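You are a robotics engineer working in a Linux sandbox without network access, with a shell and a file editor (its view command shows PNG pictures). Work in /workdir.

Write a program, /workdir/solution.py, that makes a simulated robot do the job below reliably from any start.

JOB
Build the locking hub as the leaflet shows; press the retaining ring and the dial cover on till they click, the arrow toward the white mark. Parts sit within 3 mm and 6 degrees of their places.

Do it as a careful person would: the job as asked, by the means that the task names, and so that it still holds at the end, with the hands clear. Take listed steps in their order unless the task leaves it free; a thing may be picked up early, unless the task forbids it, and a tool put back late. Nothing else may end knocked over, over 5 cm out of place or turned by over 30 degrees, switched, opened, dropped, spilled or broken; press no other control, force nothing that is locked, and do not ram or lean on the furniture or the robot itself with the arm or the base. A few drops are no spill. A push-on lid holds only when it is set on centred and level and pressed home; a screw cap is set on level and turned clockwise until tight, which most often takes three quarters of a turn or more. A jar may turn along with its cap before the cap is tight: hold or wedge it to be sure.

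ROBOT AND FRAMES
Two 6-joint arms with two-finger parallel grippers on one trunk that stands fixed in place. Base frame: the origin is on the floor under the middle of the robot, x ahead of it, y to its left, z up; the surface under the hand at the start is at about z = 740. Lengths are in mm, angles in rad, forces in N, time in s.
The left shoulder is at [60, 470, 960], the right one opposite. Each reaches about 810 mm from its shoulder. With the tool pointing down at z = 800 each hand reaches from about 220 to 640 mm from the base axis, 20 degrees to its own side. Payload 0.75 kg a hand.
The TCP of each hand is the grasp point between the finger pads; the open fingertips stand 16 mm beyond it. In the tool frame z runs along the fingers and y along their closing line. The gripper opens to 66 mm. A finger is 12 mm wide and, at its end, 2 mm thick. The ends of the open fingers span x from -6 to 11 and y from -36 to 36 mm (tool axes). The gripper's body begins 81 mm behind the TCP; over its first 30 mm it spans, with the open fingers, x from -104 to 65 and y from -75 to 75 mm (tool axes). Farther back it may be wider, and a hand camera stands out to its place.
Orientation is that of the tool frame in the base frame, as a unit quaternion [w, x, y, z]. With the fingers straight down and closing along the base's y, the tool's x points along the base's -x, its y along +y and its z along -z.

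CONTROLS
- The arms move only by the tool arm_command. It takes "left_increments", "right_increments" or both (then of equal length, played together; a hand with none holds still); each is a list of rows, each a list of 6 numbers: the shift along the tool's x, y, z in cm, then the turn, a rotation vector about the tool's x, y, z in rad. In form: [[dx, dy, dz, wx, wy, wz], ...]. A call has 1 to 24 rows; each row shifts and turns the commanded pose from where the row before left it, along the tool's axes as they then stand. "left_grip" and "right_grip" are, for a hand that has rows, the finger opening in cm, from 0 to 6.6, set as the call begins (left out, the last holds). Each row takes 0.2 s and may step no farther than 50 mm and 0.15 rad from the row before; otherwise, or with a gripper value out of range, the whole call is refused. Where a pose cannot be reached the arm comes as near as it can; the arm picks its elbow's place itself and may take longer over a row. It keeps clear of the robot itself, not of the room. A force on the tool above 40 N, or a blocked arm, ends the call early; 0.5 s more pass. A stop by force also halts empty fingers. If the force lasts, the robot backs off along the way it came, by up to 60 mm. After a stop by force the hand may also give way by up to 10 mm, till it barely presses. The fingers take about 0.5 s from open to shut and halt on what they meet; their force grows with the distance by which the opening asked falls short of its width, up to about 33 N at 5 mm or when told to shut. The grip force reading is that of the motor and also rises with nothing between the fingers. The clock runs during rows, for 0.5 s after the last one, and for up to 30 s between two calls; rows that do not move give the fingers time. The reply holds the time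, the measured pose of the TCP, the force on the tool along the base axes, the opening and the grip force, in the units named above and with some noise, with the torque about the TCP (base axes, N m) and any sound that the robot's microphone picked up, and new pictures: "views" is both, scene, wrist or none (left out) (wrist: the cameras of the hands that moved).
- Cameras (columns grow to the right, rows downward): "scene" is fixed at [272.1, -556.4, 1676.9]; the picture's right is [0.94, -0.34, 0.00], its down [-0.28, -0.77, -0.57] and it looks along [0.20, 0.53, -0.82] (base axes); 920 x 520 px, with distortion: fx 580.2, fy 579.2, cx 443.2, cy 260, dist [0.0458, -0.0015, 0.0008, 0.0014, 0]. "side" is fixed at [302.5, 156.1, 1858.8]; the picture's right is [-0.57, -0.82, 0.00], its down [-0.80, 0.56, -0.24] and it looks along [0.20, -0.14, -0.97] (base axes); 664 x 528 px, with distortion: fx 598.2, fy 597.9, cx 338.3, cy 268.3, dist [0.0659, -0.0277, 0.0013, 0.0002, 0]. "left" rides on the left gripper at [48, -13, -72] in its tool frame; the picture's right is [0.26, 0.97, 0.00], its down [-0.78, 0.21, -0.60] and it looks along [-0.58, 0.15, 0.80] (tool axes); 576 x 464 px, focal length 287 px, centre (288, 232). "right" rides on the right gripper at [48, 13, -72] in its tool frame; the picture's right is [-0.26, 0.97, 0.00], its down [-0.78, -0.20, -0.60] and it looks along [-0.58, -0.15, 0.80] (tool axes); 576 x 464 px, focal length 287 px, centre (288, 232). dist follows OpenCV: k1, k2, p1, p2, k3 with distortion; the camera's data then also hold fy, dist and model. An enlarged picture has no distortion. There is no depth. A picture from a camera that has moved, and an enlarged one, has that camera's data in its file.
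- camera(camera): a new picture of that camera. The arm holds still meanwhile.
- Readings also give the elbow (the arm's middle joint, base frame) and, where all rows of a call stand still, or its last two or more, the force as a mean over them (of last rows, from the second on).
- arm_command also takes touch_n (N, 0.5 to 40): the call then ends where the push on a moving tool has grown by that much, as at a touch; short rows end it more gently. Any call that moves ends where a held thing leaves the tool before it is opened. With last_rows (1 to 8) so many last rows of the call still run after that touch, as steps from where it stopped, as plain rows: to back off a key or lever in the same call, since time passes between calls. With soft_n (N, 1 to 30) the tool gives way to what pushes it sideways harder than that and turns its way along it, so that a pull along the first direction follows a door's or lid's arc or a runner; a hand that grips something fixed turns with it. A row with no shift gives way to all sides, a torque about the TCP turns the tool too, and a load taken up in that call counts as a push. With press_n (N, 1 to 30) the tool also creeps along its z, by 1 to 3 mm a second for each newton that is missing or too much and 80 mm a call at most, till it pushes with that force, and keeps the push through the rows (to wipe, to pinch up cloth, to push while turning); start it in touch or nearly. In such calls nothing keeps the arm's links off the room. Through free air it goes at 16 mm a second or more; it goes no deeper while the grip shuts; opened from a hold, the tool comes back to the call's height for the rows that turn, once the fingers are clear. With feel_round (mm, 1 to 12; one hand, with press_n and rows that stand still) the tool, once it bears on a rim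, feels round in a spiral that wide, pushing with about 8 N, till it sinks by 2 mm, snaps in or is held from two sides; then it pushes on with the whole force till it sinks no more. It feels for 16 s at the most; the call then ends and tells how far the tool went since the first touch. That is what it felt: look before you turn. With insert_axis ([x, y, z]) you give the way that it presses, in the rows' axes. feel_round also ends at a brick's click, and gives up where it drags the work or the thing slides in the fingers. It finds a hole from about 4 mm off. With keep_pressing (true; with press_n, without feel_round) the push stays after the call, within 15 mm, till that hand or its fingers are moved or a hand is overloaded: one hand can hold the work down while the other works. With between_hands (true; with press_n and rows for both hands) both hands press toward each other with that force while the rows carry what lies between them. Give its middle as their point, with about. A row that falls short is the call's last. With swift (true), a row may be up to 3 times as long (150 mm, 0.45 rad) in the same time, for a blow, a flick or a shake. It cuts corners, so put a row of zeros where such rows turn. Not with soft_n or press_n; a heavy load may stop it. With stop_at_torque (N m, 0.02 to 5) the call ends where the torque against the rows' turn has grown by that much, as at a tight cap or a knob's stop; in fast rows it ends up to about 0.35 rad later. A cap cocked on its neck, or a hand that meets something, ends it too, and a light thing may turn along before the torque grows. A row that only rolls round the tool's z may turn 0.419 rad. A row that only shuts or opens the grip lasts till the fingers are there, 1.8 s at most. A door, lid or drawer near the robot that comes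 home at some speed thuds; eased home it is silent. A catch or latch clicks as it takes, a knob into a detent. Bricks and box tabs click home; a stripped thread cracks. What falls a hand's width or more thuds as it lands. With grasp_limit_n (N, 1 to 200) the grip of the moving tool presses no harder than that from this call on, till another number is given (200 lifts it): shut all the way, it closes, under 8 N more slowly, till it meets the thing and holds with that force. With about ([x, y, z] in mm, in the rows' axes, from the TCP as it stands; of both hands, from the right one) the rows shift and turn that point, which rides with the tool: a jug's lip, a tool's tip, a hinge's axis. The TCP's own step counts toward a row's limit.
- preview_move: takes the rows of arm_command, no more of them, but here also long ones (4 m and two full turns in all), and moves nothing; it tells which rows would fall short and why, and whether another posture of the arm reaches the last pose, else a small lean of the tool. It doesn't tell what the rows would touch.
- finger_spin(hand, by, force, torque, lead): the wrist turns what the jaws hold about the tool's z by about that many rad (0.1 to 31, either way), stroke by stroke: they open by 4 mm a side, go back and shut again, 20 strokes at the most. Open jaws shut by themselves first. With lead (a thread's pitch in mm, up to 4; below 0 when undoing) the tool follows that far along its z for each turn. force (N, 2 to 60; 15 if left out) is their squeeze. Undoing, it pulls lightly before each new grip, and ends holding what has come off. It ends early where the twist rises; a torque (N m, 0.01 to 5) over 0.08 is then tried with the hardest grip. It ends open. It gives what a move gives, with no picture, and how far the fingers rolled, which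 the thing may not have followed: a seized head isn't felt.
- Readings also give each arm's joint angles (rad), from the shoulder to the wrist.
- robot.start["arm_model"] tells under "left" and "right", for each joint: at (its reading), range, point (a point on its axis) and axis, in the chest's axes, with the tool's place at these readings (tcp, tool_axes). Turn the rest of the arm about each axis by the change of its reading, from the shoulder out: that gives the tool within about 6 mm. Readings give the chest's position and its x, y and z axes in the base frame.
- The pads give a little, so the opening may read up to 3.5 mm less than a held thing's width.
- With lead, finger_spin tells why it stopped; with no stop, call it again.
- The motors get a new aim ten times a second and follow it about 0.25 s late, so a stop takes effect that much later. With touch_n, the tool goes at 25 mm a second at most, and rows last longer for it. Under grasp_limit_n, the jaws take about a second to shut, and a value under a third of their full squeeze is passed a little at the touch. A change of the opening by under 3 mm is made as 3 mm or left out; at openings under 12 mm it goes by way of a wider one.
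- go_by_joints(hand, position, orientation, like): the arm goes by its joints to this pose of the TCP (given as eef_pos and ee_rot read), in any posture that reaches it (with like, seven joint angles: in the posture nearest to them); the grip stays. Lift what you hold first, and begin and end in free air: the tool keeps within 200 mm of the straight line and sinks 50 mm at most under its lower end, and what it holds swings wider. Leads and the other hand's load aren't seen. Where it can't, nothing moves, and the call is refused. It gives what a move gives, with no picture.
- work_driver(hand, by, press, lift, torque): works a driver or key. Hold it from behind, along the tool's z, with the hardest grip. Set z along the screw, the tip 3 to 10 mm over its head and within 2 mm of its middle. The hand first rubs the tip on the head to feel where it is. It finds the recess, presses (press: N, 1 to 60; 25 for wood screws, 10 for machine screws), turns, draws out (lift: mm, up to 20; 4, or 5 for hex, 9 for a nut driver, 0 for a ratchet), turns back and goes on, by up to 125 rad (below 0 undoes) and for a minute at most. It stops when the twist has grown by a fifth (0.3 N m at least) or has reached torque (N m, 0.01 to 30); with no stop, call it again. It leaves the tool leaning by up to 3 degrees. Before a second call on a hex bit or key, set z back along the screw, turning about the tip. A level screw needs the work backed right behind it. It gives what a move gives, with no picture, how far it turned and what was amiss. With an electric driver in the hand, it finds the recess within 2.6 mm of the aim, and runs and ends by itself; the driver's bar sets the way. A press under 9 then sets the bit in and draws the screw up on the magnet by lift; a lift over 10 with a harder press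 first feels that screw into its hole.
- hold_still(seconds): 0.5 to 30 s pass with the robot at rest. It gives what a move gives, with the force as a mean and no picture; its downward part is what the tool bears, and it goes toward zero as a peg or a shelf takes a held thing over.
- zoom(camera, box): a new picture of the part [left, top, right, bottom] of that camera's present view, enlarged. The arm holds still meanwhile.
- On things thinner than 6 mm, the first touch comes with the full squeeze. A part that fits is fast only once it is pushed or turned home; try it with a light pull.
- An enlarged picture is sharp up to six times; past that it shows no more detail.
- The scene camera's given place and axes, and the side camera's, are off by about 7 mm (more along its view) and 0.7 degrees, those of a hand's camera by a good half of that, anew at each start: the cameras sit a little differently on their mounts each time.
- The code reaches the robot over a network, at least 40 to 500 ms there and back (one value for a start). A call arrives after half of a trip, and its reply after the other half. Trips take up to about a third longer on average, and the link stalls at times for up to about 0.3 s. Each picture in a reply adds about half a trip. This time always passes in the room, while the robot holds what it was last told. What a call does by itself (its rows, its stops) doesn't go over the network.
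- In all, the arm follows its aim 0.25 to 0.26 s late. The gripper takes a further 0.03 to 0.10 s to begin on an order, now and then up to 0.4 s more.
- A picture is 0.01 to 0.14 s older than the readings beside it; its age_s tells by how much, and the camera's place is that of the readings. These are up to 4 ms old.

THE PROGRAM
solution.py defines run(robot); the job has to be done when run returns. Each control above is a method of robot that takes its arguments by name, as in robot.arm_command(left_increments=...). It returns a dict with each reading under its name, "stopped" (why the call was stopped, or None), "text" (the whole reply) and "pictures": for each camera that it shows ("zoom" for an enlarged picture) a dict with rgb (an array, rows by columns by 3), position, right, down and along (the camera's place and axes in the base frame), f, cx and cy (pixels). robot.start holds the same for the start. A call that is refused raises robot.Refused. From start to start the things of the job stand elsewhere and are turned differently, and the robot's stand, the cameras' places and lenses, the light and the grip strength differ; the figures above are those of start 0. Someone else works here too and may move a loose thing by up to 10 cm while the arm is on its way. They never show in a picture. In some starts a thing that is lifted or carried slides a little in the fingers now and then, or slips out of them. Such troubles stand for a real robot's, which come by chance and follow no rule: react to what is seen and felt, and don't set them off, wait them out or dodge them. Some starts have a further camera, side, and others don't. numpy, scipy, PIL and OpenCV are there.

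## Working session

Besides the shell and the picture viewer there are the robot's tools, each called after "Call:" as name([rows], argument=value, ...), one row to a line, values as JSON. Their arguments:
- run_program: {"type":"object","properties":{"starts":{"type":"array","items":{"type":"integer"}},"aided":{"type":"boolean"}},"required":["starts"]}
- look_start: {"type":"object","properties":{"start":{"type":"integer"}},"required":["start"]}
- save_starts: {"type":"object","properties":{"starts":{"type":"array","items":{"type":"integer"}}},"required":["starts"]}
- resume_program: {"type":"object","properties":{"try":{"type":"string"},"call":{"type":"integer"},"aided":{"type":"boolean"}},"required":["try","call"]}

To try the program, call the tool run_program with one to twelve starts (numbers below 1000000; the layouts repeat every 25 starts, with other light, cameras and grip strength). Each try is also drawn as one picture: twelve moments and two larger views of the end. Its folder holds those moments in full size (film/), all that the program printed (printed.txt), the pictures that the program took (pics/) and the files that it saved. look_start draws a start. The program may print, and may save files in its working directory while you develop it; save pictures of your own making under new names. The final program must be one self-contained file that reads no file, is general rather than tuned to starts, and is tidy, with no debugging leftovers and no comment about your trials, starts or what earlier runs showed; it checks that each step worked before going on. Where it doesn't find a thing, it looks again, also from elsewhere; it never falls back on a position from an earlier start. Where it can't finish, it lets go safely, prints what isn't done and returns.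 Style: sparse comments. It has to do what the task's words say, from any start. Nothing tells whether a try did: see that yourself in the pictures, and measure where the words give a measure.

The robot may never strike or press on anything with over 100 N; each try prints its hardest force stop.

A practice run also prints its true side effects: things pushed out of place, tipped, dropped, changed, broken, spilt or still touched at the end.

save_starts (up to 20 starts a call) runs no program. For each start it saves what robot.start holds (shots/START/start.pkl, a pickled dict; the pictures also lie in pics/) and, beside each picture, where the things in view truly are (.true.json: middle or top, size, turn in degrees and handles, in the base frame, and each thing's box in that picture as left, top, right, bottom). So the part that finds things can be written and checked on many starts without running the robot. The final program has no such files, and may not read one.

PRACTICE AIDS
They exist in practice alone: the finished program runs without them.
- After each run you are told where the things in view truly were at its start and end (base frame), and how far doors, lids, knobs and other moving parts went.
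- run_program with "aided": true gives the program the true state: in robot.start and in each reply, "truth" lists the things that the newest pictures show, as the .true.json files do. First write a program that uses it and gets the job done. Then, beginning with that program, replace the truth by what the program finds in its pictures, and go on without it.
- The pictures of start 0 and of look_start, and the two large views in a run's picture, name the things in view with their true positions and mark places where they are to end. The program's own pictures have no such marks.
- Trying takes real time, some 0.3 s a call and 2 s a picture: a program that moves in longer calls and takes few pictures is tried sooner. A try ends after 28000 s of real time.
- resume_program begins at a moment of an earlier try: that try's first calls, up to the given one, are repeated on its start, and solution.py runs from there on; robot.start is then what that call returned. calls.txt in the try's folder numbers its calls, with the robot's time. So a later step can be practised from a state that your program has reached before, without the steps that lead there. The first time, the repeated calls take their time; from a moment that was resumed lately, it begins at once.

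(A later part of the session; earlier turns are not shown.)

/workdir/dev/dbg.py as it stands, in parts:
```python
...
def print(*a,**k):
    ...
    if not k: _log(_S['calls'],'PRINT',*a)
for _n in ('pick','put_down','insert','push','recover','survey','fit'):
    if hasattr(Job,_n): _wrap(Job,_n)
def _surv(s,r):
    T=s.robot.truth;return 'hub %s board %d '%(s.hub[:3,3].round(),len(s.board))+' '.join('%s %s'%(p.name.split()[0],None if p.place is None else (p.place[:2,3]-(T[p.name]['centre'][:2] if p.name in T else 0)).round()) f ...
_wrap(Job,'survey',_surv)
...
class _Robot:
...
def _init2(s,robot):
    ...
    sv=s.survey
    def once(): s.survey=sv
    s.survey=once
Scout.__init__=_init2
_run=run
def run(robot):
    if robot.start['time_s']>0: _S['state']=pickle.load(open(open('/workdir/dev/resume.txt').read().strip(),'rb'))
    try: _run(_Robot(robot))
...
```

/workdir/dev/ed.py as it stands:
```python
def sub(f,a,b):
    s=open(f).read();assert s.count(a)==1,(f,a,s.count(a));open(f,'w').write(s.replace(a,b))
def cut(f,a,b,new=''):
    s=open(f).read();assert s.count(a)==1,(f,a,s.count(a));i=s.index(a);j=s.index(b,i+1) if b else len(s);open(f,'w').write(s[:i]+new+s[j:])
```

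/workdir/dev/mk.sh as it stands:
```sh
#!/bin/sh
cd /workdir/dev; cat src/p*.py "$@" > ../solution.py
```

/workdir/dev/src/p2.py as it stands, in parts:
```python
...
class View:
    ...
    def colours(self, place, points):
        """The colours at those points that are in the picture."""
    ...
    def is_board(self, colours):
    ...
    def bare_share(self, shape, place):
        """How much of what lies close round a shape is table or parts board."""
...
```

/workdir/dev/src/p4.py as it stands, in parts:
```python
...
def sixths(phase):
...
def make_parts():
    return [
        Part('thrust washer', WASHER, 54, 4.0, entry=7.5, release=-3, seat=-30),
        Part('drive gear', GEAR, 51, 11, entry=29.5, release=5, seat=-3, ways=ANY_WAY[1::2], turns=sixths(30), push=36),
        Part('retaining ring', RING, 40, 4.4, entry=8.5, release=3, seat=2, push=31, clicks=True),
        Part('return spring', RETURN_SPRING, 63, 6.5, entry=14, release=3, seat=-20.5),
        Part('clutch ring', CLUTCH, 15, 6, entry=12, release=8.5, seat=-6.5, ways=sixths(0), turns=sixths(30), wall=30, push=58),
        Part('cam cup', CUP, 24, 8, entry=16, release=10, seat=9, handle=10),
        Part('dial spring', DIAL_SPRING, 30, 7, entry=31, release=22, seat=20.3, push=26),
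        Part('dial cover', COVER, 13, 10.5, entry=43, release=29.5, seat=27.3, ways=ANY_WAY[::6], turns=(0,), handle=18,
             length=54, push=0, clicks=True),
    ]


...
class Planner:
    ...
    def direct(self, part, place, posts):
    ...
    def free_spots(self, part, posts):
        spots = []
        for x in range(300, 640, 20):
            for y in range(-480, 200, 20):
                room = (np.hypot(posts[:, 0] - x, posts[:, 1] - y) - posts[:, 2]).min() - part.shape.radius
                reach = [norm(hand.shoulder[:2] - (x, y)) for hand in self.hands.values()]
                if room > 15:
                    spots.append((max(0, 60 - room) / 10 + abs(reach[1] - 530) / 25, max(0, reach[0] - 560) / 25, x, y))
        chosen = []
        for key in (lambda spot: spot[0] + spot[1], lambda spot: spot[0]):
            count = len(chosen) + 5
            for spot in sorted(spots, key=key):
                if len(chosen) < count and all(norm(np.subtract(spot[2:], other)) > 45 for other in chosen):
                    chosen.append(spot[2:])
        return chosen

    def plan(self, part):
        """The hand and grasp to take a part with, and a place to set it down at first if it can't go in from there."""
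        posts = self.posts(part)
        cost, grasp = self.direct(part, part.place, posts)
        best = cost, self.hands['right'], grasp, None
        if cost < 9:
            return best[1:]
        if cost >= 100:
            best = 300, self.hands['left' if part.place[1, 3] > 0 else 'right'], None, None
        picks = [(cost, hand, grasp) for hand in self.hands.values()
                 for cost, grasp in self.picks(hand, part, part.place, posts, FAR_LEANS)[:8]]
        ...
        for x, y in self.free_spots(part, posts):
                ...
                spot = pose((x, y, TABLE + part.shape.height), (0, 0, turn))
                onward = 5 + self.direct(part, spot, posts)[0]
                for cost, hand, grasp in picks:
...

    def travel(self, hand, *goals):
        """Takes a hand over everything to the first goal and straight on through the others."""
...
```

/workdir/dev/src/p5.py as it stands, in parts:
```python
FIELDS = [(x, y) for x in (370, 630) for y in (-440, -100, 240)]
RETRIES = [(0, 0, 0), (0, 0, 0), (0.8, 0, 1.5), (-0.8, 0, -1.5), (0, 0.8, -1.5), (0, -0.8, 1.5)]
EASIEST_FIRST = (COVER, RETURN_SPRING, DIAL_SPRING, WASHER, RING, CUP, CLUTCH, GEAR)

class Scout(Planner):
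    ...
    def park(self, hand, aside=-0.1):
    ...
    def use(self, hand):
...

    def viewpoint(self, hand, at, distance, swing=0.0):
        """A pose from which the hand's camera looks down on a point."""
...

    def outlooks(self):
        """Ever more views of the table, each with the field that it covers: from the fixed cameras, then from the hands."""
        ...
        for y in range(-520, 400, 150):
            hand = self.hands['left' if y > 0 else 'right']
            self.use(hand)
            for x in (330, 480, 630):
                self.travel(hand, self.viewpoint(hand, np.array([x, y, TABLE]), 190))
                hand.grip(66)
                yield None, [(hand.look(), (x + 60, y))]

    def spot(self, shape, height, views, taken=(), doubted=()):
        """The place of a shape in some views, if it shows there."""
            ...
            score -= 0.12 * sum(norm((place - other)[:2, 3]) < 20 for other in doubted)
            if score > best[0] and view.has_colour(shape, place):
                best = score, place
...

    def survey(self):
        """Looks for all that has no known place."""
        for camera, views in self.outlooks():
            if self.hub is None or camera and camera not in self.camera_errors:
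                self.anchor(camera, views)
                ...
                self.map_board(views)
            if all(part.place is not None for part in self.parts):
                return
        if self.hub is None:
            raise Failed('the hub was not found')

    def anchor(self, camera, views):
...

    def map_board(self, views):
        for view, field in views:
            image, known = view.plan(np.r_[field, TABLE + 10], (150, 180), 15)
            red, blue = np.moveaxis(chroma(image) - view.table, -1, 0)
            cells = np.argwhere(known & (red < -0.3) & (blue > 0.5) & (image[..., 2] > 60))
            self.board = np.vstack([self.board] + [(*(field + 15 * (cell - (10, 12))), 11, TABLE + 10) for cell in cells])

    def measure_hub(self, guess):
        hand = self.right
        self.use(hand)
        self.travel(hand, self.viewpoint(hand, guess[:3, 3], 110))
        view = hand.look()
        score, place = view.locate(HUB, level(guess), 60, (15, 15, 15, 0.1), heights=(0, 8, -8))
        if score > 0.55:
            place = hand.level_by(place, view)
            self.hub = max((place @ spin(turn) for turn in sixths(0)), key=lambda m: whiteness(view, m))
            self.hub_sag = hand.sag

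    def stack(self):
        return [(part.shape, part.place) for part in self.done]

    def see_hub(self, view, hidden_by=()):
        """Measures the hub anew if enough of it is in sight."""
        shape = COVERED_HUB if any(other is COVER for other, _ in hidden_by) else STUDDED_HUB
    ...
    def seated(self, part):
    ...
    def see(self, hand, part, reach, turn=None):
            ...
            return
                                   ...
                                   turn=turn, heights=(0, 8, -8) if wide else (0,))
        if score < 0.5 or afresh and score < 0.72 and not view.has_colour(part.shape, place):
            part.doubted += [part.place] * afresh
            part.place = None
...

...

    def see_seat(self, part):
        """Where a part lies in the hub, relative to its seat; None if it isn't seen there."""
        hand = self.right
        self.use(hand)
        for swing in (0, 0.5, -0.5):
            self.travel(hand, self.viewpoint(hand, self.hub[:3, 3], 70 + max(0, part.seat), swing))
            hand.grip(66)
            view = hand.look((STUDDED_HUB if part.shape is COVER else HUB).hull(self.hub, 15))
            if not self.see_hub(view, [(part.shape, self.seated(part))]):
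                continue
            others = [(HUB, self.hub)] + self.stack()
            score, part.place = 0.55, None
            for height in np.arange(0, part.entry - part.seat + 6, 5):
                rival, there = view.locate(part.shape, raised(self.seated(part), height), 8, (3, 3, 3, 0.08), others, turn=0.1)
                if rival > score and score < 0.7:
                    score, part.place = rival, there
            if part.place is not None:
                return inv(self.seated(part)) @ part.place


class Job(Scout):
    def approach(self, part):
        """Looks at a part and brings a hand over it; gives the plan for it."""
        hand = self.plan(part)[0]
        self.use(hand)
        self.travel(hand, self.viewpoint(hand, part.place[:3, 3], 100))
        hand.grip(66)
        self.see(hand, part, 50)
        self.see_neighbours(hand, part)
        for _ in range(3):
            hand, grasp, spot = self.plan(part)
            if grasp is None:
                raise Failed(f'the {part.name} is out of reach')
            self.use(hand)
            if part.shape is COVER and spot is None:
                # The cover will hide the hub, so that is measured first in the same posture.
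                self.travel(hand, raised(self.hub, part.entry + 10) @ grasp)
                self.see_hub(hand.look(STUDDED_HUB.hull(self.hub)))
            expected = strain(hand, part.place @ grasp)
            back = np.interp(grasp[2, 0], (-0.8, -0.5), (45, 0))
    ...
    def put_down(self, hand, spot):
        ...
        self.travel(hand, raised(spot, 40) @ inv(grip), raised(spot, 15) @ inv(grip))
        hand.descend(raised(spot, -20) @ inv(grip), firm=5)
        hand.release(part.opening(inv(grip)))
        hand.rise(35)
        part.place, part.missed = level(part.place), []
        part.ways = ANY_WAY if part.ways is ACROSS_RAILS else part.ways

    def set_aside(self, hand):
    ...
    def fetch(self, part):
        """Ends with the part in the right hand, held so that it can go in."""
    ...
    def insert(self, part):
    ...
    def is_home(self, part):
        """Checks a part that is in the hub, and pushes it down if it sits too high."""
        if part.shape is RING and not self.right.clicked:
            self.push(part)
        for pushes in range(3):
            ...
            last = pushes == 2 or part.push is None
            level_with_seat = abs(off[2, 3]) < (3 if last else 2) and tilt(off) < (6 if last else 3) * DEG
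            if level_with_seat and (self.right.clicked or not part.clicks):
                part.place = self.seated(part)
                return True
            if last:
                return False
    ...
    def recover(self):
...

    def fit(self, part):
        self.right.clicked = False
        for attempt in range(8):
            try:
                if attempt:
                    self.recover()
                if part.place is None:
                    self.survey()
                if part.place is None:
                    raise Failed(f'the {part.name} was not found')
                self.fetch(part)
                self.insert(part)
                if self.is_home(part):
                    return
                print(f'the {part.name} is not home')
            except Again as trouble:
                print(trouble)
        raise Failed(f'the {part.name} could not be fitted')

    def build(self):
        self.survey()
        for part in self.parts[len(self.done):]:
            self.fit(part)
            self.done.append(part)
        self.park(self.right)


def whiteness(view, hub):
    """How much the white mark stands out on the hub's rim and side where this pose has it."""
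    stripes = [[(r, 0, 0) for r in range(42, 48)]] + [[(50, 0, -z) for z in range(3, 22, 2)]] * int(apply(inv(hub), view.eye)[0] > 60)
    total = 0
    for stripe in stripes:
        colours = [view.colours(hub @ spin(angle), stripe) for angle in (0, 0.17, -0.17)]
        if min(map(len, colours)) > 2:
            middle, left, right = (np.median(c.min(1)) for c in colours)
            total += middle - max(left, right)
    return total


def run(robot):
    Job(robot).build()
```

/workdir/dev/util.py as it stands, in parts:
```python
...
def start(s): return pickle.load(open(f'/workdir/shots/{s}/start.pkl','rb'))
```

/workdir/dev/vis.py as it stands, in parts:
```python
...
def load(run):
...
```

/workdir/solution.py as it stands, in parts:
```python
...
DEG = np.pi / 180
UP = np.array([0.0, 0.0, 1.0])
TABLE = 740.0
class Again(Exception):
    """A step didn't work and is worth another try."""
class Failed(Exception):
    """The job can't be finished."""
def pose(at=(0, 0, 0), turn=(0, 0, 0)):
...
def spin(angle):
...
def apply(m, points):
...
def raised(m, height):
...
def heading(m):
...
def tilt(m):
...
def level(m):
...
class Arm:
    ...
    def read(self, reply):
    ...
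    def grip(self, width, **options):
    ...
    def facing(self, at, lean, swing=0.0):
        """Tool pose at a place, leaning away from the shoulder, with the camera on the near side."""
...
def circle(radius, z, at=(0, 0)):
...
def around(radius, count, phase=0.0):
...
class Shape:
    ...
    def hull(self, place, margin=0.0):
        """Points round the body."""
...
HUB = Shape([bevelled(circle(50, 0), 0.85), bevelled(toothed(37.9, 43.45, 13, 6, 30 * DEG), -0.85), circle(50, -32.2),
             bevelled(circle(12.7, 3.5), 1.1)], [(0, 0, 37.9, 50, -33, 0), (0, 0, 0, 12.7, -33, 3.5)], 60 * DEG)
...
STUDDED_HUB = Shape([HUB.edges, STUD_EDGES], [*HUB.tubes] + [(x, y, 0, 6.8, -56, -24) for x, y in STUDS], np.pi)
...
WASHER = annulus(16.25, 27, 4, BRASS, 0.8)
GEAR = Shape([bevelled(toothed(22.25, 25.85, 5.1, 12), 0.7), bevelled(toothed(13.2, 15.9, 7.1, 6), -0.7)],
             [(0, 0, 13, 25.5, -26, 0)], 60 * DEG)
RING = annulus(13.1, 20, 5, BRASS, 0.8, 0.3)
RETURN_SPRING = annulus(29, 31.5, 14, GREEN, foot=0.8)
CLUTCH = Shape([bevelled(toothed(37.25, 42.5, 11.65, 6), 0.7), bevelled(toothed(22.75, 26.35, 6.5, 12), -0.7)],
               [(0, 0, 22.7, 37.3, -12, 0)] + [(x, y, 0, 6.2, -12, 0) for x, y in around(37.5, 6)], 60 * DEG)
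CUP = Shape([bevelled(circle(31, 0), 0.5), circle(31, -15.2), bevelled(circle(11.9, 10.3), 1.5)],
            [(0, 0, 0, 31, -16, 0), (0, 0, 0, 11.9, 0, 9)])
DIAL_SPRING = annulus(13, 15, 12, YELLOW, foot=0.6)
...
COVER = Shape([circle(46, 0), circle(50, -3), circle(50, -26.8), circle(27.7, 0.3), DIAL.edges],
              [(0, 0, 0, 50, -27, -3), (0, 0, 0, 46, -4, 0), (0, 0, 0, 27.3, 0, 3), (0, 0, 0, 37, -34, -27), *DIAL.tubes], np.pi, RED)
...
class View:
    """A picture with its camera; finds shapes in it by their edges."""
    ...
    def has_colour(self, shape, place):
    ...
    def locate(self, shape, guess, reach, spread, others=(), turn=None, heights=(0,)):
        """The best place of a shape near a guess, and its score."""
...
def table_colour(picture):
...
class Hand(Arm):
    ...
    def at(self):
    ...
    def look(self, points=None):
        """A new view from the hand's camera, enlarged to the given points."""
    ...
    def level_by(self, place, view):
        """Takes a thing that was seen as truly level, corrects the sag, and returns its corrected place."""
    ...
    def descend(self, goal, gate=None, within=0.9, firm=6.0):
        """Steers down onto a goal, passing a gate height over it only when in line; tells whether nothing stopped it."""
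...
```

```bash
cd /workdir/dev; python3 - <<'E'
from ed import *
f='src/p5.py'
cut(f,"    def outlooks(self):","    def spot(self",'''    def fixed_views(self):
        """Views of the table from the fixed cameras, each with the middle of the field that it covers."""
        cameras = [name for name in ('side', 'scene') if name in self.robot.start['pictures']]
        for aside in (-0.1, 0.35):
            for hand in self.hands.values():
                self.park(hand, aside)
            for name in cameras:
                whole = self.robot.start['pictures'][name]
                error, table, views = pose(self.camera_errors.get(name, (0, 0, 0))), table_colour(whole), []
                for x, y in FIELDS:
                    box = View(whole).box([(x + u, y + v, TABLE + z) for u in (-170, 170) for v in (-210, 210) for z in (0, 50)])
                    views.append((View(self.robot.zoom(camera=name, box=box)['pictures']['zoom'], error, table), (x, y)))
                yield name, views

    def sweep(self):
        """Views of the table from the hands' cameras."""
        for y in range(-520, 400, 150):
            hand = self.hands['left' if y > 0 else 'right']
            self.use(hand)
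            for x in (300, 450, 600):
                self.peer(hand, np.array([x, y, TABLE]), 190)
                yield None, [(hand.look(), (x + 60, y))]

    def genuine(self, view, shape, place):
        """Whether a find is the thing itself, and neither its picture on the leaflet nor something like it."""
        if shape is CUP:
            face = view.colours(place, np.vstack([circle(radius, 0)[:, :3] for radius in (17, 22, 27)])).sum(1)
            if len(face) < 20 or np.percentile(face, 12) < 0.45 * np.percentile(face, 70):
                return False
        if shape is HUB or abs(apply(inv(self.hub), place[:3, 3])[:2]).max() < 125:
            return True
        if place[2, 3] < TABLE + shape.height - 20 or view.bare_share(shape, place) < 0.28:
            return False
        if shape in (RING, DIAL_SPRING):
            ring, spring = (view.locate(like, place, 6, (8, 8, 8, 0.12))[0] for like in (RING, DIAL_SPRING))
            return (ring > spring - 0.07) == (shape is RING)
        return True

''')
cut(f,"    def viewpoint(self","    def fixed_views",'''    def peer(self, hand, at, distance, swing=0.0):
        """Brings the open hand to where its camera looks down on a point."""
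        lean = np.interp(norm(at[:2] - hand.shoulder[:2]), (400, 750), (-5 * DEG, 25 * DEG))
        self.use(hand)
        self.travel(hand, hand.facing(at, lean, swing) @ pose((12, 0, -distance)))
        if hand.width < 65:
            hand.grip(66)

''')
sub(f,"""            hand = self.hands['left' if y > 0 else 'right']
            self.use(hand)
""","""            hand = self.hands['left' if y > 0 else 'right']
""")
sub(f,"if score > best[0] and view.has_colour(shape, place):","if score > best[0] and view.has_colour(shape, place) and self.genuine(view, shape, place):")
sub(f,"""    def survey(self):
        \"\"\"Looks for all that has no known place.\"\"\"
        for camera, views in self.outlooks():
""","""    def survey(self, outlooks, wanted):
        \"\"\"Looks for all that has no known place, until the wanted parts are found.\"\"\"
        for camera, views in outlooks:
""")
sub(f,"""            if all(part.place is not None for part in self.parts):
                return
        if self.hub is None:
            raise Failed('the hub was not found')
""","""            if all(part.place is not None for part in wanted):
                return
""")
cut(f,"    def map_board(self","    def stack(self",'''    def map_board(self, views):
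        posts = {tuple(post) for post in self.board}
        for view, field in views:
            image, known = view.plan(np.r_[field, TABLE + 10], (150, 180), 15)
            cells = np.argwhere(known & view.is_board(image))
            posts |= {(*(field + 15 * (cell - (10, 12))), 11, TABLE + 10) for cell in cells}
        self.board = np.array(sorted(posts)).reshape(-1, 4)

    def measure_hub(self, guess):
        """Finds the hub and its white mark from close by. The hub's x axis points at the mark."""
        hand = self.right
        for swing in SWINGS:
            self.peer(hand, guess[:3, 3] - (12, 0, 0), 110, swing)
            view = hand.look()
            score, place = view.locate(HUB, level(guess), 60, (15, 15, 15, 0.1), heights=(0, 8, -8))
            if score > 0.55:
                guess = hand.level_by(place, view)
                marked = max((guess @ spin(turn) for turn in sixths(0)), key=lambda m: whiteness(view, m))
                if whiteness(view, marked) > 25:
                    self.hub, self.hub_sag = marked, hand.sag
                    return

''')
sub(f,"EASIEST_FIRST = (COVER, RETURN_SPRING, DIAL_SPRING, WASHER, RING, CUP, CLUTCH, GEAR)","EASIEST_FIRST = (COVER, RETURN_SPRING, WASHER, RING, DIAL_SPRING, CUP, CLUTCH, GEAR)\nSWINGS = (0, 0.5, -0.5)")
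sub(f,"""        if score < 0.5 or afresh and score < 0.72 and not view.has_colour(part.shape, place):
""","""        likely = not afresh or (score > 0.72 or view.has_colour(part.shape, place)) and self.genuine(view, part.shape, place)
        if score < 0.5 or not likely:
""")
cut(f,"    def see_seat(self","class Job",'''    def see_seat(self, part):
        """Where a part lies in the hub, relative to its seat; None if it isn't seen there."""
        hand, part.place = self.right, None
        for swing in SWINGS:
            self.peer(hand, self.hub[:3, 3], 70 + max(0, part.seat), swing)
            view = hand.look((STUDDED_HUB if part.shape is COVER else HUB).hull(self.hub, 15))
            if not self.see_hub(view, [(part.shape, self.seated(part))]):
                continue
            others, best = [(HUB, self.hub)] + self.stack(), 0.55
            for height in np.arange(0, part.entry - part.seat + 6, 5):
                score, place = view.locate(part.shape, raised(self.seated(part), height), 8, (3, 3, 3, 0.08), others, turn=0.1)
                if score > best and self.genuine(view, part.shape, place):
                    best, part.place = score, place
                if best > 0.7:
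                    break
            if part.place is not None:
                return inv(self.seated(part)) @ part.place

    def rummage(self, part):
        """Looks for a part on the hub and its plate, at any height and slant."""
        hand, best = self.right, 0.6
        slants = [(0, 0, 0)] + [(x, y, 0) for x, y in around(0.45, 6)]
        for swing in SWINGS:
            self.peer(hand, self.hub[:3, 3] - (30, 0, 40), 190, swing)
            view = hand.look(apply(self.hub, circle(150, -50)[:, :3]))
            self.see_hub(view)
            for slant in slants:
                guess = pose(self.hub[:3, 3] + part.shape.height * UP, slant)
                place = view.locate(part.shape, guess, 125, (10, 10, 10, 0.2), heights=(-56, -74, -38, -20, 0))[1]
                score = view.score(part.shape, place, [(STUDDED_HUB, self.hub)])
                if score > best and view.has_colour(part.shape, place) and self.genuine(view, part.shape, place):
                    best, part.place = score, place
                if best > 0.72:
                    break
            if part.place is not None:
                return


''')
sub(f,"""        self.use(hand)
        self.travel(hand, self.viewpoint(hand, part.place[:3, 3], 100))
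        hand.grip(66)
""","""        self.peer(hand, part.place[:3, 3], 100)
""")
sub(f,"""        hand.descend(raised(spot, -20) @ inv(grip), firm=5)
""","""        hand.descend(raised(spot, -20) @ inv(grip), firm=5)
        height = (hand.at @ grip - spot)[2, 3]
        if height > 12:
            self.board = np.vstack([self.board, (*spot[:2, 3], part.shape.radius, TABLE + height)])
            raise Again(f'there is no room for the {part.name}')
""")
sub(f,"""        if part.shape is RING and not self.right.clicked:
""","""        if part.shape is RING and part.place is not None and not self.right.clicked:
""")
sub(f,"""            level_with_seat = abs(off[2, 3]) < (3 if last else 2) and tilt(off) < (6 if last else 3) * DEG
            if level_with_seat and (self.right.clicked or not part.clicks):
""","""            level_with_seat = abs(off[2, 3]) < (3 if last else 2) and tilt(off) < (6 if last else 3) * DEG
            if level_with_seat and (self.right.clicked or not part.clicks):
                if part.shape is COVER and abs(heading(off)) > 6 * DEG:
                    raise Failed('the arrow does not point at the white mark')
""")
cut(f,"    def fit(self, part):","def whiteness",'''    def fit(self, part):
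        self.right.clicked = False
        for attempt in range(8):
            try:
                if attempt:
                    self.recover()
                if part.place is None:
                    self.survey(self.fixed_views(), [part])
                if part.place is None and attempt and self.is_home(part):
                    return
                if part.place is None:
                    self.rummage(part)
                if part.place is None:
                    self.survey(self.sweep(), [part])
                if part.place is None:
                    raise Failed(f'the {part.name} was not found')
                self.fetch(part)
                self.insert(part)
                if self.is_home(part):
                    return
                print(f'Trying again: the {part.name} is not home.')
            except Again as trouble:
                print(f'Trying again: {trouble}.')
        raise Failed(f'the {part.name} could not be fitted')

    def build(self):
        self.survey(self.fixed_views(), self.parts)
        if self.hub is None:
            self.survey(self.sweep(), self.parts)
        if self.hub is None:
            raise Failed('the hub and its white mark were not found')
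        for part in self.parts[len(self.done):]:
            self.fit(part)
            self.done.append(part)

    def withdraw(self):
        """Sets down what is held and takes the hands away."""
        for _ in range(3):
            try:
                self.recover()
                for hand in self.hands.values():
                    self.park(hand)
                return
            except (Again, self.robot.Refused) as trouble:
                print(f'While withdrawing: {trouble}.')


''')
cut(f,"def run(robot):",None,'''def run(robot):
    job = Job(robot)
    try:
        job.build()
    except (Failed, Again, robot.Refused) as trouble:
        print(f'Stopped: {trouble}. Not fitted:', ', '.join(part.name for part in job.parts[len(job.done):]))
    job.withdraw()
''')
sub('src/p4.py',"entry=8.5, release=3,","entry=8.5, release=4.7,")
sub('src/p4.py',"onward = 5 + self.direct(part, spot, posts)[0]","onward = 3 + norm((spot - part.place)[:2, 3]) / 150 + self.direct(part, spot, posts)[0]")
sub('src/p4.py',"spots.append((max(0, 60 - room) / 10 + abs(reach[1] - 530) / 25,","spots.append((max(0, 60 - room) / 10 + abs(reach[1] - 530) / 25 + max(0, 380 - x) / 50,")
# dbg
sub('dbg.py',"def _surv(s,r):\n    T=s.robot.truth;return","def _surv(s,r,*a):\n    if s.hub is None: return 'no hub'\n    T=s.robot.truth;return")
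sub('dbg.py',"def once(): s.survey=sv","def once(*a): s.survey=sv")
sub('dbg.py',"'recover','survey','fit')","'recover','survey','fit','rummage','withdraw')")
sub('dbg.py',"_run=run\ndef run(robot):\n","""import json
_CFG=json.load(open('/workdir/dev/cfg.json'))
_run=run
def run(robot):
    if _CFG.get('noside'): robot.start['pictures'].pop('side',None)
    if _CFG.get('exec'): exec(open('/workdir/dev/'+_CFG['exec']).read(),globals())
""")
E
echo '{"noside":1}' > cfg.json; grep -n viewpoint src/*.py; ./mk.sh dbg.py; python3 -c "import py_compile;py_compile.compile('/workdir/solution.py')"
```

```text
(no output)
```

Call:
run_program(starts=[12,16,18,19,42], aided=true)

```text
start 12: the program ran to its end; ended at 728 s after 518 calls; force stops 1, the hardest at 40 N; side effects: none; picture: runs/038_start12/film.png
truly, at the start (base frame, mm): thrust washer middle [539.0, 210.0, 762.0], turned -107.0 degrees; drive gear middle [647.0, 106.0, 763.0], turned 57.0 degrees; return spring middle [432.0, 93.0, 752.0], turned 73.0 degrees; dial spring middle [420.0, -531.0, 746.0], turned 83.0 degrees; clutch ring middle [347.0, -291.0, 746.0], turned 97.0 degrees; cam cup middle [362.0, -409.0, 753.0], turned 45.0 degrees; retaining ring middle [512.0, 124.0, 762.0], turned -107.0 degrees; dial cover middle [546.0, -400.0, 766.0], turned -42.0 degrees; parts board middle [578.0, 150.0, 750.0], turned -107.0 degrees
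truly, at the end (base frame, mm): thrust washer middle [559.0, -150.0, 797.0], turned -165.0 degrees; drive gear middle [560.0, -150.0, 812.0], turned -30.0 degrees; return spring middle [561.0, -150.0, 802.0], turned 30.0 degrees; dial spring middle [560.0, -150.0, 843.0], turned 82.0 degrees; clutch ring middle [560.0, -150.0, 815.0], turned 90.0 degrees; cam cup middle [560.0, -150.0, 834.0], turned 28.0 degrees; retaining ring middle [560.0, -150.0, 828.0], turned -167.0 degrees; dial cover middle [560.0, -150.0, 848.0], turned -90.0 degrees
Trying again: the arm was stopped on its way.

start 16: the program ran to its end; ended at 1532 s after 822 calls; force stops 0; side effects: none; picture: runs/038_start16/film.png
truly, at the start (base frame, mm): thrust washer middle [482.0, 269.0, 762.0], turned -85.0 degrees; drive gear middle [572.0, 75.0, 757.0], turned -128.0 degrees; return spring middle [675.0, 206.0, 753.0], turned -93.0 degrees; dial spring middle [357.0, -257.0, 746.0], turned -90.0 degrees; clutch ring middle [500.0, -296.0, 746.0], turned -99.0 degrees; cam cup middle [603.0, -258.0, 753.0], turned 148.0 degrees; retaining ring middle [490.0, 179.0, 762.0], turned -85.0 degrees; dial cover middle [640.0, -419.0, 766.0], turned -32.0 degrees; parts board middle [540.0, 229.0, 750.0], turned -85.0 degrees
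truly, at the end (base frame, mm): thrust washer middle [560.0, -50.0, 797.0], turned -149.0 degrees; drive gear middle [560.0, -50.0, 812.0], turned -90.0 degrees; return spring middle [561.0, -51.0, 802.0], turned -76.0 degrees; dial spring middle [559.0, -51.0, 843.0], turned -173.0 degrees; clutch ring middle [560.0, -50.0, 815.0], turned -150.0 degrees; cam cup middle [559.0, -51.0, 834.0], turned 171.0 degrees; retaining ring middle [560.0, -50.0, 828.0], turned 18.0 degrees; dial cover middle [560.0, -50.0, 848.0], turned -91.0 degrees; parts board middle [540.0, 229.0, 750.0], turned -85.0 degrees
Trying again: the retaining ring is not in the fingers.
Trying again: the clutch ring is not in the fingers.
Trying again: the dial cover does not go in.

start 18: the program ran to its end; ended at 732 s after 499 calls; force stops 0; side effects: none; picture: runs/038_start18/film.png
truly, at the start (base frame, mm): thrust washer middle [520.0, 216.0, 762.0], turned -94.0 degrees; drive gear middle [609.0, 247.0, 763.0], turned -140.0 degrees; return spring middle [398.0, -9.0, 747.0], turned 6.0 degrees; dial spring middle [686.0, -346.0, 746.0], turned 79.0 degrees; clutch ring middle [495.0, -472.0, 746.0], turned 93.0 degrees; cam cup middle [339.0, -375.0, 753.0], turned 83.0 degrees; retaining ring middle [515.0, 126.0, 762.0], turned -94.0 degrees; dial cover middle [617.0, -433.0, 766.0], turned 0.0 degrees; parts board middle [572.0, 168.0, 750.0], turned -94.0 degrees
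truly, at the end (base frame, mm): thrust washer middle [561.0, -100.0, 797.0], turned -160.0 degrees; drive gear middle [560.0, -100.0, 812.0], turned 149.0 degrees; return spring middle [559.0, -100.0, 802.0], turned -7.0 degrees; dial spring middle [559.0, -100.0, 843.0], turned 110.0 degrees; clutch ring middle [560.0, -100.0, 815.0], turned 90.0 degrees; cam cup middle [560.0, -100.0, 834.0], turned 157.0 degrees; retaining ring middle [560.0, -100.0, 828.0], turned -162.0 degrees; dial cover middle [560.0, -100.0, 848.0], turned -91.0 degrees

start 19: the program ran to its end; ended at 961 s after 580 calls; force stops 0; side effects: none; picture: runs/038_start19/film.png
truly, at the start (base frame, mm): thrust washer middle [495.0, 155.0, 762.0], turned -90.0 degrees; drive gear middle [499.0, -36.0, 759.0], turned -56.0 degrees; return spring middle [544.0, 278.0, 747.0], turned -121.0 degrees; dial spring middle [444.0, -310.0, 746.0], turned -170.0 degrees; clutch ring middle [318.0, -332.0, 746.0], turned 160.0 degrees; cam cup middle [565.0, -373.0, 753.0], turned -160.0 degrees; retaining ring middle [495.0, 65.0, 762.0], turned -90.0 degrees; dial cover middle [314.0, -478.0, 766.0], turned 20.0 degrees; parts board middle [550.0, 110.0, 750.0], turned -90.0 degrees
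truly, at the end (base frame, mm): thrust washer middle [560.0, -150.0, 797.0], turned -130.0 degrees; drive gear middle [560.0, -150.0, 812.0], turned -90.0 degrees; return spring middle [561.0, -150.0, 802.0], turned 154.0 degrees; dial spring middle [562.0, -149.0, 843.0], turned -150.0 degrees; clutch ring middle [561.0, -150.0, 815.0], turned -150.0 degrees; cam cup middle [561.0, -150.0, 834.0], turned -139.0 degrees; retaining ring middle [560.0, -150.0, 828.0], turned -147.0 degrees; dial cover middle [560.0, -150.0, 848.0], turned -88.0 degrees
Trying again: the thrust washer was not gripped well.

start 42: the program ran to its end; ended at 609 s after 457 calls; force stops 0; side effects: none; picture: runs/038_start42/film.png
truly, at the start (base frame, mm): thrust washer middle [520.0, 223.0, 762.0], turned -127.0 degrees; drive gear middle [740.0, 210.0, 753.0], turned 14.0 degrees; return spring middle [397.0, -103.0, 747.0], turned 112.0 degrees; dial spring middle [395.0, -391.0, 746.0], turned 40.0 degrees; clutch ring middle [409.0, -287.0, 746.0], turned -37.0 degrees; cam cup middle [328.0, -476.0, 753.0], turned 172.0 degrees; retaining ring middle [467.0, 151.0, 762.0], turned -127.0 degrees; dial cover middle [577.0, -414.0, 766.0], turned 136.0 degrees; parts board middle [537.0, 154.0, 750.0], turned -127.0 degrees
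truly, at the end (base frame, mm): thrust washer middle [560.0, -150.0, 797.0], turned 162.0 degrees; drive gear middle [560.0, -150.0, 812.0], turned 31.0 degrees; return spring middle [559.0, -151.0, 802.0], turned 95.0 degrees; dial spring middle [560.0, -150.0, 843.0], turned 24.0 degrees; clutch ring middle [560.0, -149.0, 815.0], turned -30.0 degrees; cam cup middle [560.0, -150.0, 834.0], turned 120.0 degrees; retaining ring middle [560.0, -150.0, 828.0], turned -165.0 degrees; dial cover middle [560.0, -150.0, 848.0], turned -89.0 degrees; parts board middle [538.0, 154.0, 750.0], turned -127.0 degrees
Trying again: the cam cup is not where it was.
```

```bash
cd /workdir/dev; grep -B9 -A2 "PRINT Trying again: the arm was" ../runs/038_start12/log.txt | grep -v "   v" | cut -c1-190; echo; grep -B9 "PRINT Trying again: the .* is not in the fingers" ../runs/038_start16/log.txt | grep -v "   v" | cut -c1-170; echo; grep -B12 "PRINT Trying again" ../runs/038_start19/log.txt | cut -c1-190
```

```text
  158 descend True 1.8,-0.5,19 0.4,0.3,14 0.8,0.0,14 1.0,-0.5,12 -0.2,0.2,9 -1.6,1.2,3 -0.9,1.3,0 -0.3,1.0,-3
      T drive gear [648.0, 106.0, 763.0] 57.0 0
  160 grip (1) 0 -> 50.3
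      T drive gear [644.0, 109.0, 767.0] 57.0 2
162 put_down left 
  163 !! stopped in row 3 (left hand): the force on the tool passed its limit at 40 N (the readings are from after the stop); the commanded pose is now the measured one
      T drive gear [639.0, 106.0, 768.0] 56.0 0
163 PRINT Trying again: the arm was stopped on its way.
163 recover
      T drive gear [639.0, 108.0, 802.0] 57.0 1

      T retaining ring [361.0, 45.0, 743.0] -134.0 1
  241 grip (1) 0 -> 37.7
      T retaining ring [362.0, 46.0, 777.0] -134.0 1
243 insert retaining ring
  244 !! stopped in row 13 (right hand): the held thing left the tool; the commanded pose is now the measured one
      T retaining ring [435.0, 56.0, 742.0] -14.0 180
  245 grip (1) 44 -> 44.5
245 PRINT Trying again: the retaining ring is not in the fingers.
--
  398 descend True -1.9,0.7,6 -2.8,-0.8,1
  408 descend True -3.7,-0.8,13 -2.7,-0.4,10 -1.6,-0.3,10 -1.8,-0.1,7 0.8,0.3,7 2.0,0.6,6 1.9,1.0,6 0.4,0.3,5 -1.2,-0.2,1 -2.1,-0.4,-1
      T clutch ring [499.0, -296.0, 746.0] -99.0 0
  410 grip (1) 0 -> 15.1
  411 !! stopped in row 4 (right hand): the held thing left the tool; the commanded pose is now the measured one
      T clutch ring [498.0, -297.0, 746.0] -98.0 0
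  412 grip (1) 19 -> 19.0
412 PRINT Trying again: the clutch ring is not in the fingers.

  51 grip (1) 66 -> 65.4
  52 plan (0) right lean 8 q [ 1.13 -0.55  1.12 -0.07  0.83 -0.14] spot None
   v91 WASHER r50 0.78 [293.3  23.1 738. ] d [ -7.6   2.  -11.5] tilt [-1.  -4.6] yaw -45.2 0.1s
   v92 RAILS r3 0.00 [291.5  14.9 732.1] d [0. 0. 0.] tilt [-0. -0.] yaw -45.2 0.2s
  56 plan (0) right lean 8 q [ 1.13 -0.59  1.26 -0.03  0.65 -0.16] spot None
  58 grip (1) 66 -> 66.0
   v93 WASHER r30 0.80 [292.9  18.5 737.3] d [1.4 3.6 1.2] tilt [0.6 5.6] yaw -45.2 0.1s
59 pick right thrust washer 
  63 descend True 0.8,-1.1,8 0.2,-0.1,5 0.3,1.3,4 0.1,0.9,1
   v94 WASHER r7 0.69 [295.   22.3 737.7] d [ 1.6 -0.9 -0.1] tilt [0.1 0.2] yaw -45.2 0.2s
  70 descend False -1.6,1.7,12 -1.6,1.8,10 -0.8,-0.6,6 -0.9,-1.0,4 0.4,0.6,3 0.5,0.7,3(F6) 0.5,0.9,3(F8)
   v95 WASHER r4 0.69 [295.3  22.2 737.6] d [ 0.2 -0.2 -0.1] tilt [ 0.2 -0.1] yaw -45.2 0.1s
71 PRINT Trying again: the thrust washer was not gripped well.
```

```bash
cd /workdir/dev; sed -n '/fit dial cover/,$p' ../runs/038_start16/log.txt | grep -E "plan|watch|descend False|PRINT|press|!!|put_down|see_seat|insert|HUB" | cut -c1-175 | head -60; grep -h "  spot" ../runs/038*/log.txt | sed -E 's#/0\.[0-3][0-9]##g' | cut -c1-170
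```

```text
  547 plan (0) right lean 0 q [ 0.09 -0.38  0.63  0.06  1.27 -0.94] spot [ 580. -420.]
  549 plan (0) right lean 44 q [-0.12 -0.53  1.1   0.85  0.88  1.46] spot None
   v366 STUDDED_HUB r12 0.74 [559.6 -32.8 833.1] d [2.9 6.3 0.4] tilt [-3.4 -1.3] yaw -177.3 0.3s
573 insert dial cover
  577 watch (1) [-2.5  1.4 61.5] tilt [ 2.6 -1.4] yaw -1.0
  587 watch (1) [ 0.3  0.1 49.3] tilt [0.1 0.6] yaw 0.3
  600 descend False -0.3,-0.4,20 0.4,-0.1,19 0.8,0.6,17 1.2,1.0,17 0.0,-1.1,13 -0.4,-0.1,12 -0.2,0.4,12 0.3,0.8,11 -1.0,0.1,6 0.2,-0.3,5 -0.2,-0.4,3 -0.2,-0.3,3 -0.1,0.1,3(F5)
  601 watch (1) [-0.2 -0.7 33.4] tilt [-0.3 -0.2] yaw -0.6
  603 watch (1) [-0.8 -1.2 77.5] tilt [-0.4  0.3] yaw -0.5
  608 watch (1) [ 0.1  0.5 49.7] tilt [-0.2  0.4] yaw -0.2
  615 descend False 0.0,-0.6,20 0.0,-0.4,17 0.4,0.4,14 1.1,0.5,12 -0.2,0.1,7 -0.5,0.1,6 -0.2,0.4,4 0.0,0.3,3(F8)
  616 watch (1) [ 0.3 -0.4 32.9] tilt [-0.3  0.6] yaw 0.2
  618 watch (1) [ 0.5 -0.2 76. ] tilt [-0.1  0.4] yaw 0.6
  622 watch (1) [ 1.1  1.6 50.8] tilt [-0.2 -0.6] yaw 1.9
  633 descend False -0.2,-1.5,21 -0.3,-1.4,17 -0.2,-1.5,15 0.4,0.3,16 0.9,1.1,15 0.3,1.4,14 0.0,-0.8,11 0.3,-1.5,9 0.6,0.3,8 -0.1,0.1,4 0.0,0.2,4 0.1,0.3,3(F8)
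  634 watch (1) [ 0.6 -0.8 33.1] tilt [-0.3  0.4] yaw 1.7
  636 watch (1) [ 2.2  1.  69.9] tilt [-0.6 -0.2] yaw 2.0
  642 watch (1) [-1.6 -0.7 49.4] tilt [-0.1 -0.2] yaw -1.6
  650 descend False 0.8,0.8,20 -0.2,-0.5,17 -0.2,-0.6,15 -0.6,-0.8,10 0.3,0.5,7 0.1,0.1,5 0.2,0.2,5 0.2,0.2,5 -0.2,0.8,4(F11)
  651 watch (1) [-0.5 -0.9 33.5] tilt [ 0.2 -0.5] yaw -2.2
  653 watch (1) [-2.1 -1.3 75. ] tilt [ 0.5 -0.4] yaw -2.4
  660 watch (1) [ 0.9  1.  46.9] tilt [-0.2  0.3] yaw -1.4
  669 descend False -0.8,-0.4,17 -0.8,-0.5,16 0.5,0.8,14 0.1,0.2,11 0.0,-0.3,9 0.2,-0.0,8 0.4,-0.3,7 0.0,-0.5,4 0.3,-0.0,4 0.2,0.4,4(F10)
  670 watch (1) [-0.3  0.2 33.7] tilt [0.5 0.5] yaw -1.6
  672 watch (1) [-0.8 -0.2 73.3] tilt [0.4 0.5] yaw -1.6
  679 watch (1) [ 1.  -1.3 48.3] tilt [-0.1  0.8] yaw 1.7
  688 descend False -0.9,0.1,19 0.1,-0.4,18 -0.3,0.2,14 -0.1,0.7,14 -0.2,-0.0,9 0.3,-0.0,7 -0.2,0.1,5(F5) -0.4,0.2,5 -0.4,0.2,5 -0.4,0.5,5(F10)
  689 watch (1) [-0.  -1.5 34.3] tilt [0.6 0.7] yaw 1.5
690 PRINT Trying again: the dial cover does not go in.
690 put_down right 
  703 descend False 3.8,-0.3,35 1.9,-1.3,30 0.6,-0.0,30 0.4,-0.0,28 0.3,-0.1,25 -0.5,-0.8,20 0.0,-0.2,17 0.0,-0.6,14 0.2,-0.3,12 0.3,0.1,12(F5) 0.8,0.2,12(F8)
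  705 plan (0) right lean 37 q [ 0.85 -0.4   0.85  0.44  1.58  0.75] spot None
  709 plan (0) right lean 44 q [ 0.85 -0.34  0.73  0.46  1.7   0.72] spot None
   v391 STUDDED_HUB r12 0.80 [560.3 -33.2 832.6] d [4.3 1.  0.2] tilt [-4.6 -0.6] yaw -177.4 0.2s
  728 descend False -2.6,0.6,18 -1.4,1.1,14 -0.8,0.1,11 -1.0,-0.0,8 0.6,1.0,5 1.1,0.5,3 1.4,1.0,3(F6)
732 insert dial cover
  736 watch (1) [ 4.7  1.5 65.2] tilt [-1.4 -0.4] yaw 0.3
  740 watch (1) [-0.9 -0.  50.1] tilt [-0.1 -0.2] yaw -0.3
  750 descend False 0.9,0.2,21 1.2,1.3,20 0.1,0.8,15 -0.2,-0.3,11 0.1,-0.6,9 0.5,0.4,7 -0.4,0.0,4 -0.4,0.1,4 -0.4,0.1,4 -0.3,0.8,4(F6) -0.2,1.5,3(F10)
  751 watch (1) [ 0.2 -1.3 32.9] tilt [-0.6 -1.1] yaw -1.1
  753 watch (1) [-1.4 -1.8 72. ] tilt [-0.5 -1. ] yaw -1.3
  759 watch (1) [ 0.9  0.6 49.2] tilt [-0.4  0.6] yaw 0.4
  768 descend False -0.6,-1.0,20 -0.2,-1.3,20 0.4,-0.5,16 0.8,0.2,14 1.2,0.9,12 1.0,0.2,10 0.1,-0.8,4 -0.1,-0.6,4 -0.1,-0.5,4(F5) 0.5,0.4,4(F13)
  769 watch (1) [-0.2 -1.2 34.1] tilt [-1.3  0.1] yaw -0.4
  771 watch (1) [-1.   1.  74.1] tilt [-1.2  0.2] yaw 0.0
  778 watch (1) [ 0.8 -0.2 49.3] tilt [0.  0.6] yaw 1.1
  787 descend False 0.0,-0.0,20 0.4,1.0,19 -0.3,0.3,14 0.0,0.4,13 0.0,0.3,10 -0.2,0.1,7 -0.1,-0.0,5 -0.2,0.3,4 -0.2,0.6,4(F5) -0.3,1.2,4(F10)
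  788 watch (1) [ 1.  -1.7 32.9] tilt [0.4 0.7] yaw 2.0
  790 watch (1) [ 0.7  2.1 74.3] tilt [0.9 0.4] yaw 1.0
  796 watch (1) [ 0.2 -0.6 49.5] tilt [-0.1 -0.3] yaw -1.0
  811 watch (1) [ 2.1 -1.1 30. ] tilt [-3.8 -0.5] yaw -0.7
  812 press (1) 10 F [-6.7  -1.43 14.28] at [543.3 -33.3 880.4] None
  813 press (1) 15 F [-4.39 -2.2  14.6 ] at [542.2 -33.2 879.3] None
  814 !! heard: snap
  814 press (1) 20 F [ 0.71  2.43 22.76] at [540.8 -33.4 877.9] None
   v408 COVERED_HUB r12 0.67 [562.2 -33.6 834.8] d [7.3 0.4 2.7] tilt [-3.5 -3.2] yaw -178.7 0.4s
  820 see_seat (4) [0.3 0.2 0.2] tilt [-0.4 -0.2] yaw -1.9
  spot 60 HUB 0.58 COVER 0.73 RETURN_SPRING 0.42/0.42 WASHER 0.73 RING 0.50/0.42/0.43/0.40 DIAL_SPRING 0.83/0.51/0.84 CUP 0.82 CLUTCH 0.85 GEAR 0.00
  spot 111 RETURN_SPRING 0.23 RING 0.21 GEAR 0.37
  spot 172 RETURN_SPRING 0.85 RING 0.49/0.50/0.49 GEAR 0.00
  spot 212 RING 0.22/0.42 GEAR 0.48
  spot 105 HUB 0.31 HUB 0.87 COVER 0.77 RETURN_SPRING 0.56 WASHER 0.86 RING 0.84/0.83/0.62 DIAL_SPRING 0.16 CUP 0.67/0.67 CLUTCH 0.00 GEAR 0.00
  spot 151 DIAL_SPRING 0.17 CLUTCH 0.89 GEAR 0.42
  spot 185 DIAL_SPRING 0.17 GEAR 0.00
  spot 255 RING 0.25 DIAL_SPRING 0.17
  spot 272 RING 0.79/0.79/0.62 DIAL_SPRING 0.16
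  spot 322 DIAL_SPRING 0.61/0.45/0.61/0.60 CLUTCH 0.88
  spot 58 HUB 0.87 COVER 0.81 RETURN_SPRING 0.27 WASHER 0.32/0.48 RING 0.42 DIAL_SPRING 0.74/0.45/0.74 CUP 0.77 CLUTCH 0.84 GEAR 0.62
  spot 99 RETURN_SPRING 0.86 WASHER 0.65/0.66 RING 0.24
  spot 157 RING 0.24
  spot 177 RING 0.31
  spot 55 HUB 0.54/0.54 COVER 0.82 RETURN_SPRING 0.87 WASHER 0.87 RING 0.86/0.85/0.73 DIAL_SPRING 0.21 CUP 0.84 CLUTCH 0.79 GEAR 0.00
  spot 84 DIAL_SPRING 0.20 GEAR 0.00
  spot 139 DIAL_SPRING 0.46 GEAR 0.00
  spot 169 DIAL_SPRING 0.21 GEAR 0.00
  spot 284 DIAL_SPRING 0.35
  spot 292 DIAL_SPRING 0.20
  spot 14 HUB 0.77 COVER 0.82 RETURN_SPRING 0.84 WASHER 0.92 RING 0.91/0.91/0.84 DIAL_SPRING 0.82/0.53/0.84 CUP 0.87 CLUTCH 0.69 GEAR 0.82
  spot 105 CUP 0.89
```

```bash
cd /workdir/dev; sed -n '/fit drive gear/,/^163 recover/p' ../runs/038_start12/log.txt | grep -E "plan|GEAR r(50|30|4|7) |descend|T " | tail -16 | cut -c1-170; sed -n '/^573 insert/,/^603/p' ../runs/038_start16/log.txt | grep -E "T dial|watch|COVER" | head -14 | cut -c1-150;  sed -n '/^732 insert/,$p' ../runs/038_start16/log.txt | grep -B2 -E "(751|769|788|811) watch" | cut -c1-150; grep -h -A3 "watch.* \(2[89]\|3[01]\)\.[0-9]\]" ../runs/037_start{6,8}/log.txt -B2 | grep "T dial cover" | head -4
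```

```text
  142 plan (0) left lean 29 q [-0.58 -0.24  0.51  0.14  0.76 -0.35] spot [380. -60.]
   v383 GEAR r50 0.80 [649.  108.5 779.2] d [-0.5 -0.2  1.6] tilt [-0.3  0.1] yaw -1.8 0.2s
  144 plan (0) left lean 29 q [-0.58 -0.24  0.49  0.13  0.79 -0.34] spot [380. -60.]
   v384 GEAR r30 0.83 [647.5 109.4 778.2] d [-1.   0.8 -0.8] tilt [ 1.3 -0.2] yaw -1.3 0.2s
  150 descend True -0.5,0.1,8 0.3,-0.0,3 1.7,-0.6,1
   v385 GEAR r7 0.82 [648.7 109.1 778.1] d [-0.1 -0.1 -0.1] tilt [ 0.2 -0.1] yaw -1.4 0.2s
  158 descend True 1.8,-0.5,19 0.4,0.3,14 0.8,0.0,14 1.0,-0.5,12 -0.2,0.2,9 -1.6,1.2,3 -0.9,1.3,0 -0.3,1.0,-3
   v386 GEAR r4 0.78 [649.  109.1 778.4] d [ 0.2 -0.   0.3] tilt [-0.  0.] yaw -1.3 0.1s
      T drive gear [648.0, 106.0, 763.0] 57.0 0
      T drive gear [644.0, 109.0, 767.0] 57.0 2
   v387 GEAR r4 0.77 [646.4 112.1 783. ] d [-0.5  1.4 -0.6] tilt [ 1.6 -0.9] yaw -1.2 0.2s
      T drive gear [639.0, 106.0, 768.0] 56.0 0
163 PRINT Trying again: the arm was stopped on its way.
      T dial cover [628.0, -273.0, 837.0] 92.0 52
      T dial spring [559.0, -49.0, 843.0] -172.0 0
      T dial cover [583.0, -95.0, 864.0] -121.0 20
      T dial cover [566.0, -51.0, 882.0] -90.0 2
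   v371 COVER r4 0.76 [558.5 -35.4 893.9] d [ 1.8 -0.  -2.5] tilt [-2.7  1.3] yaw -178.2 0.1s
  577 watch (1) [-2.5  1.4 61.5] tilt [ 2.6 -1.4] yaw -1.0
      T dial cover [563.0, -47.0, 882.0] -89.0 3
      T dial cover [562.0, -49.0, 870.0] -89.0 3
   v372 COVER r4 0.76 [555.7 -34.3 881.7] d [ 0.1  0.2 -0.7] tilt [-0.1 -0.6] yaw -176.9 0.1s
  587 watch (1) [ 0.3  0.1 49.3] tilt [0.1 0.6] yaw 0.3
      T dial cover [563.0, -49.0, 854.0] -89.0 3
      T dial cover [563.0, -49.0, 854.0] -89.0 4
   v373 COVER r4 0.76 [556.1 -33.4 865.9] d [-0.5 -0.5  0.6] tilt [0.3 0.2] yaw -177.8 0.1s
  601 watch (1) [-0.2 -0.7 33.4] tilt [-0.3 -0.2] yaw -0.6
      T dial cover [563.0, -49.0, 854.0] -91.0 3
   v398 COVER r4 0.74 [554.6 -32.7 864.9] d [-0.1 -0.1  0. ] tilt [0.6 1.1] yaw -178.5 0.1s
  751 watch (1) [ 0.2 -1.3 32.9] tilt [-0.6 -1.1] yaw -1.1
--
      T dial cover [564.0, -49.0, 855.0] -90.0 3
   v401 COVER r4 0.77 [555.  -32.7 866.1] d [-0.3  0.2  0.5] tilt [ 1.3 -0.1] yaw -177.8 0.1s
  769 watch (1) [-0.2 -1.2 34.1] tilt [-1.3  0.1] yaw -0.4
--
      T dial cover [565.0, -49.0, 854.0] -88.0 1
   v404 COVER r4 0.74 [553.8 -32.3 865. ] d [-0.3  0.3 -0.3] tilt [-0.4 -0.7] yaw -175.4 0.1s
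  788 watch (1) [ 1.  -1.7 32.9] tilt [0.4 0.7] yaw 2.0
--
      T dial cover [563.0, -49.0, 852.0] -91.0 5
   v407 COVER r4 0.75 [552.8 -32.9 862. ] d [-1.3 -0.   0.1] tilt [3.8 0.7] yaw -178.1 0.1s
  811 watch (1) [ 2.1 -1.1 30. ] tilt [-3.8 -0.5] yaw -0.7
      T dial cover [560.0, -150.0, 851.0] -90.0 0
      T dial cover [560.0, -150.0, 849.0] -90.0 0
```

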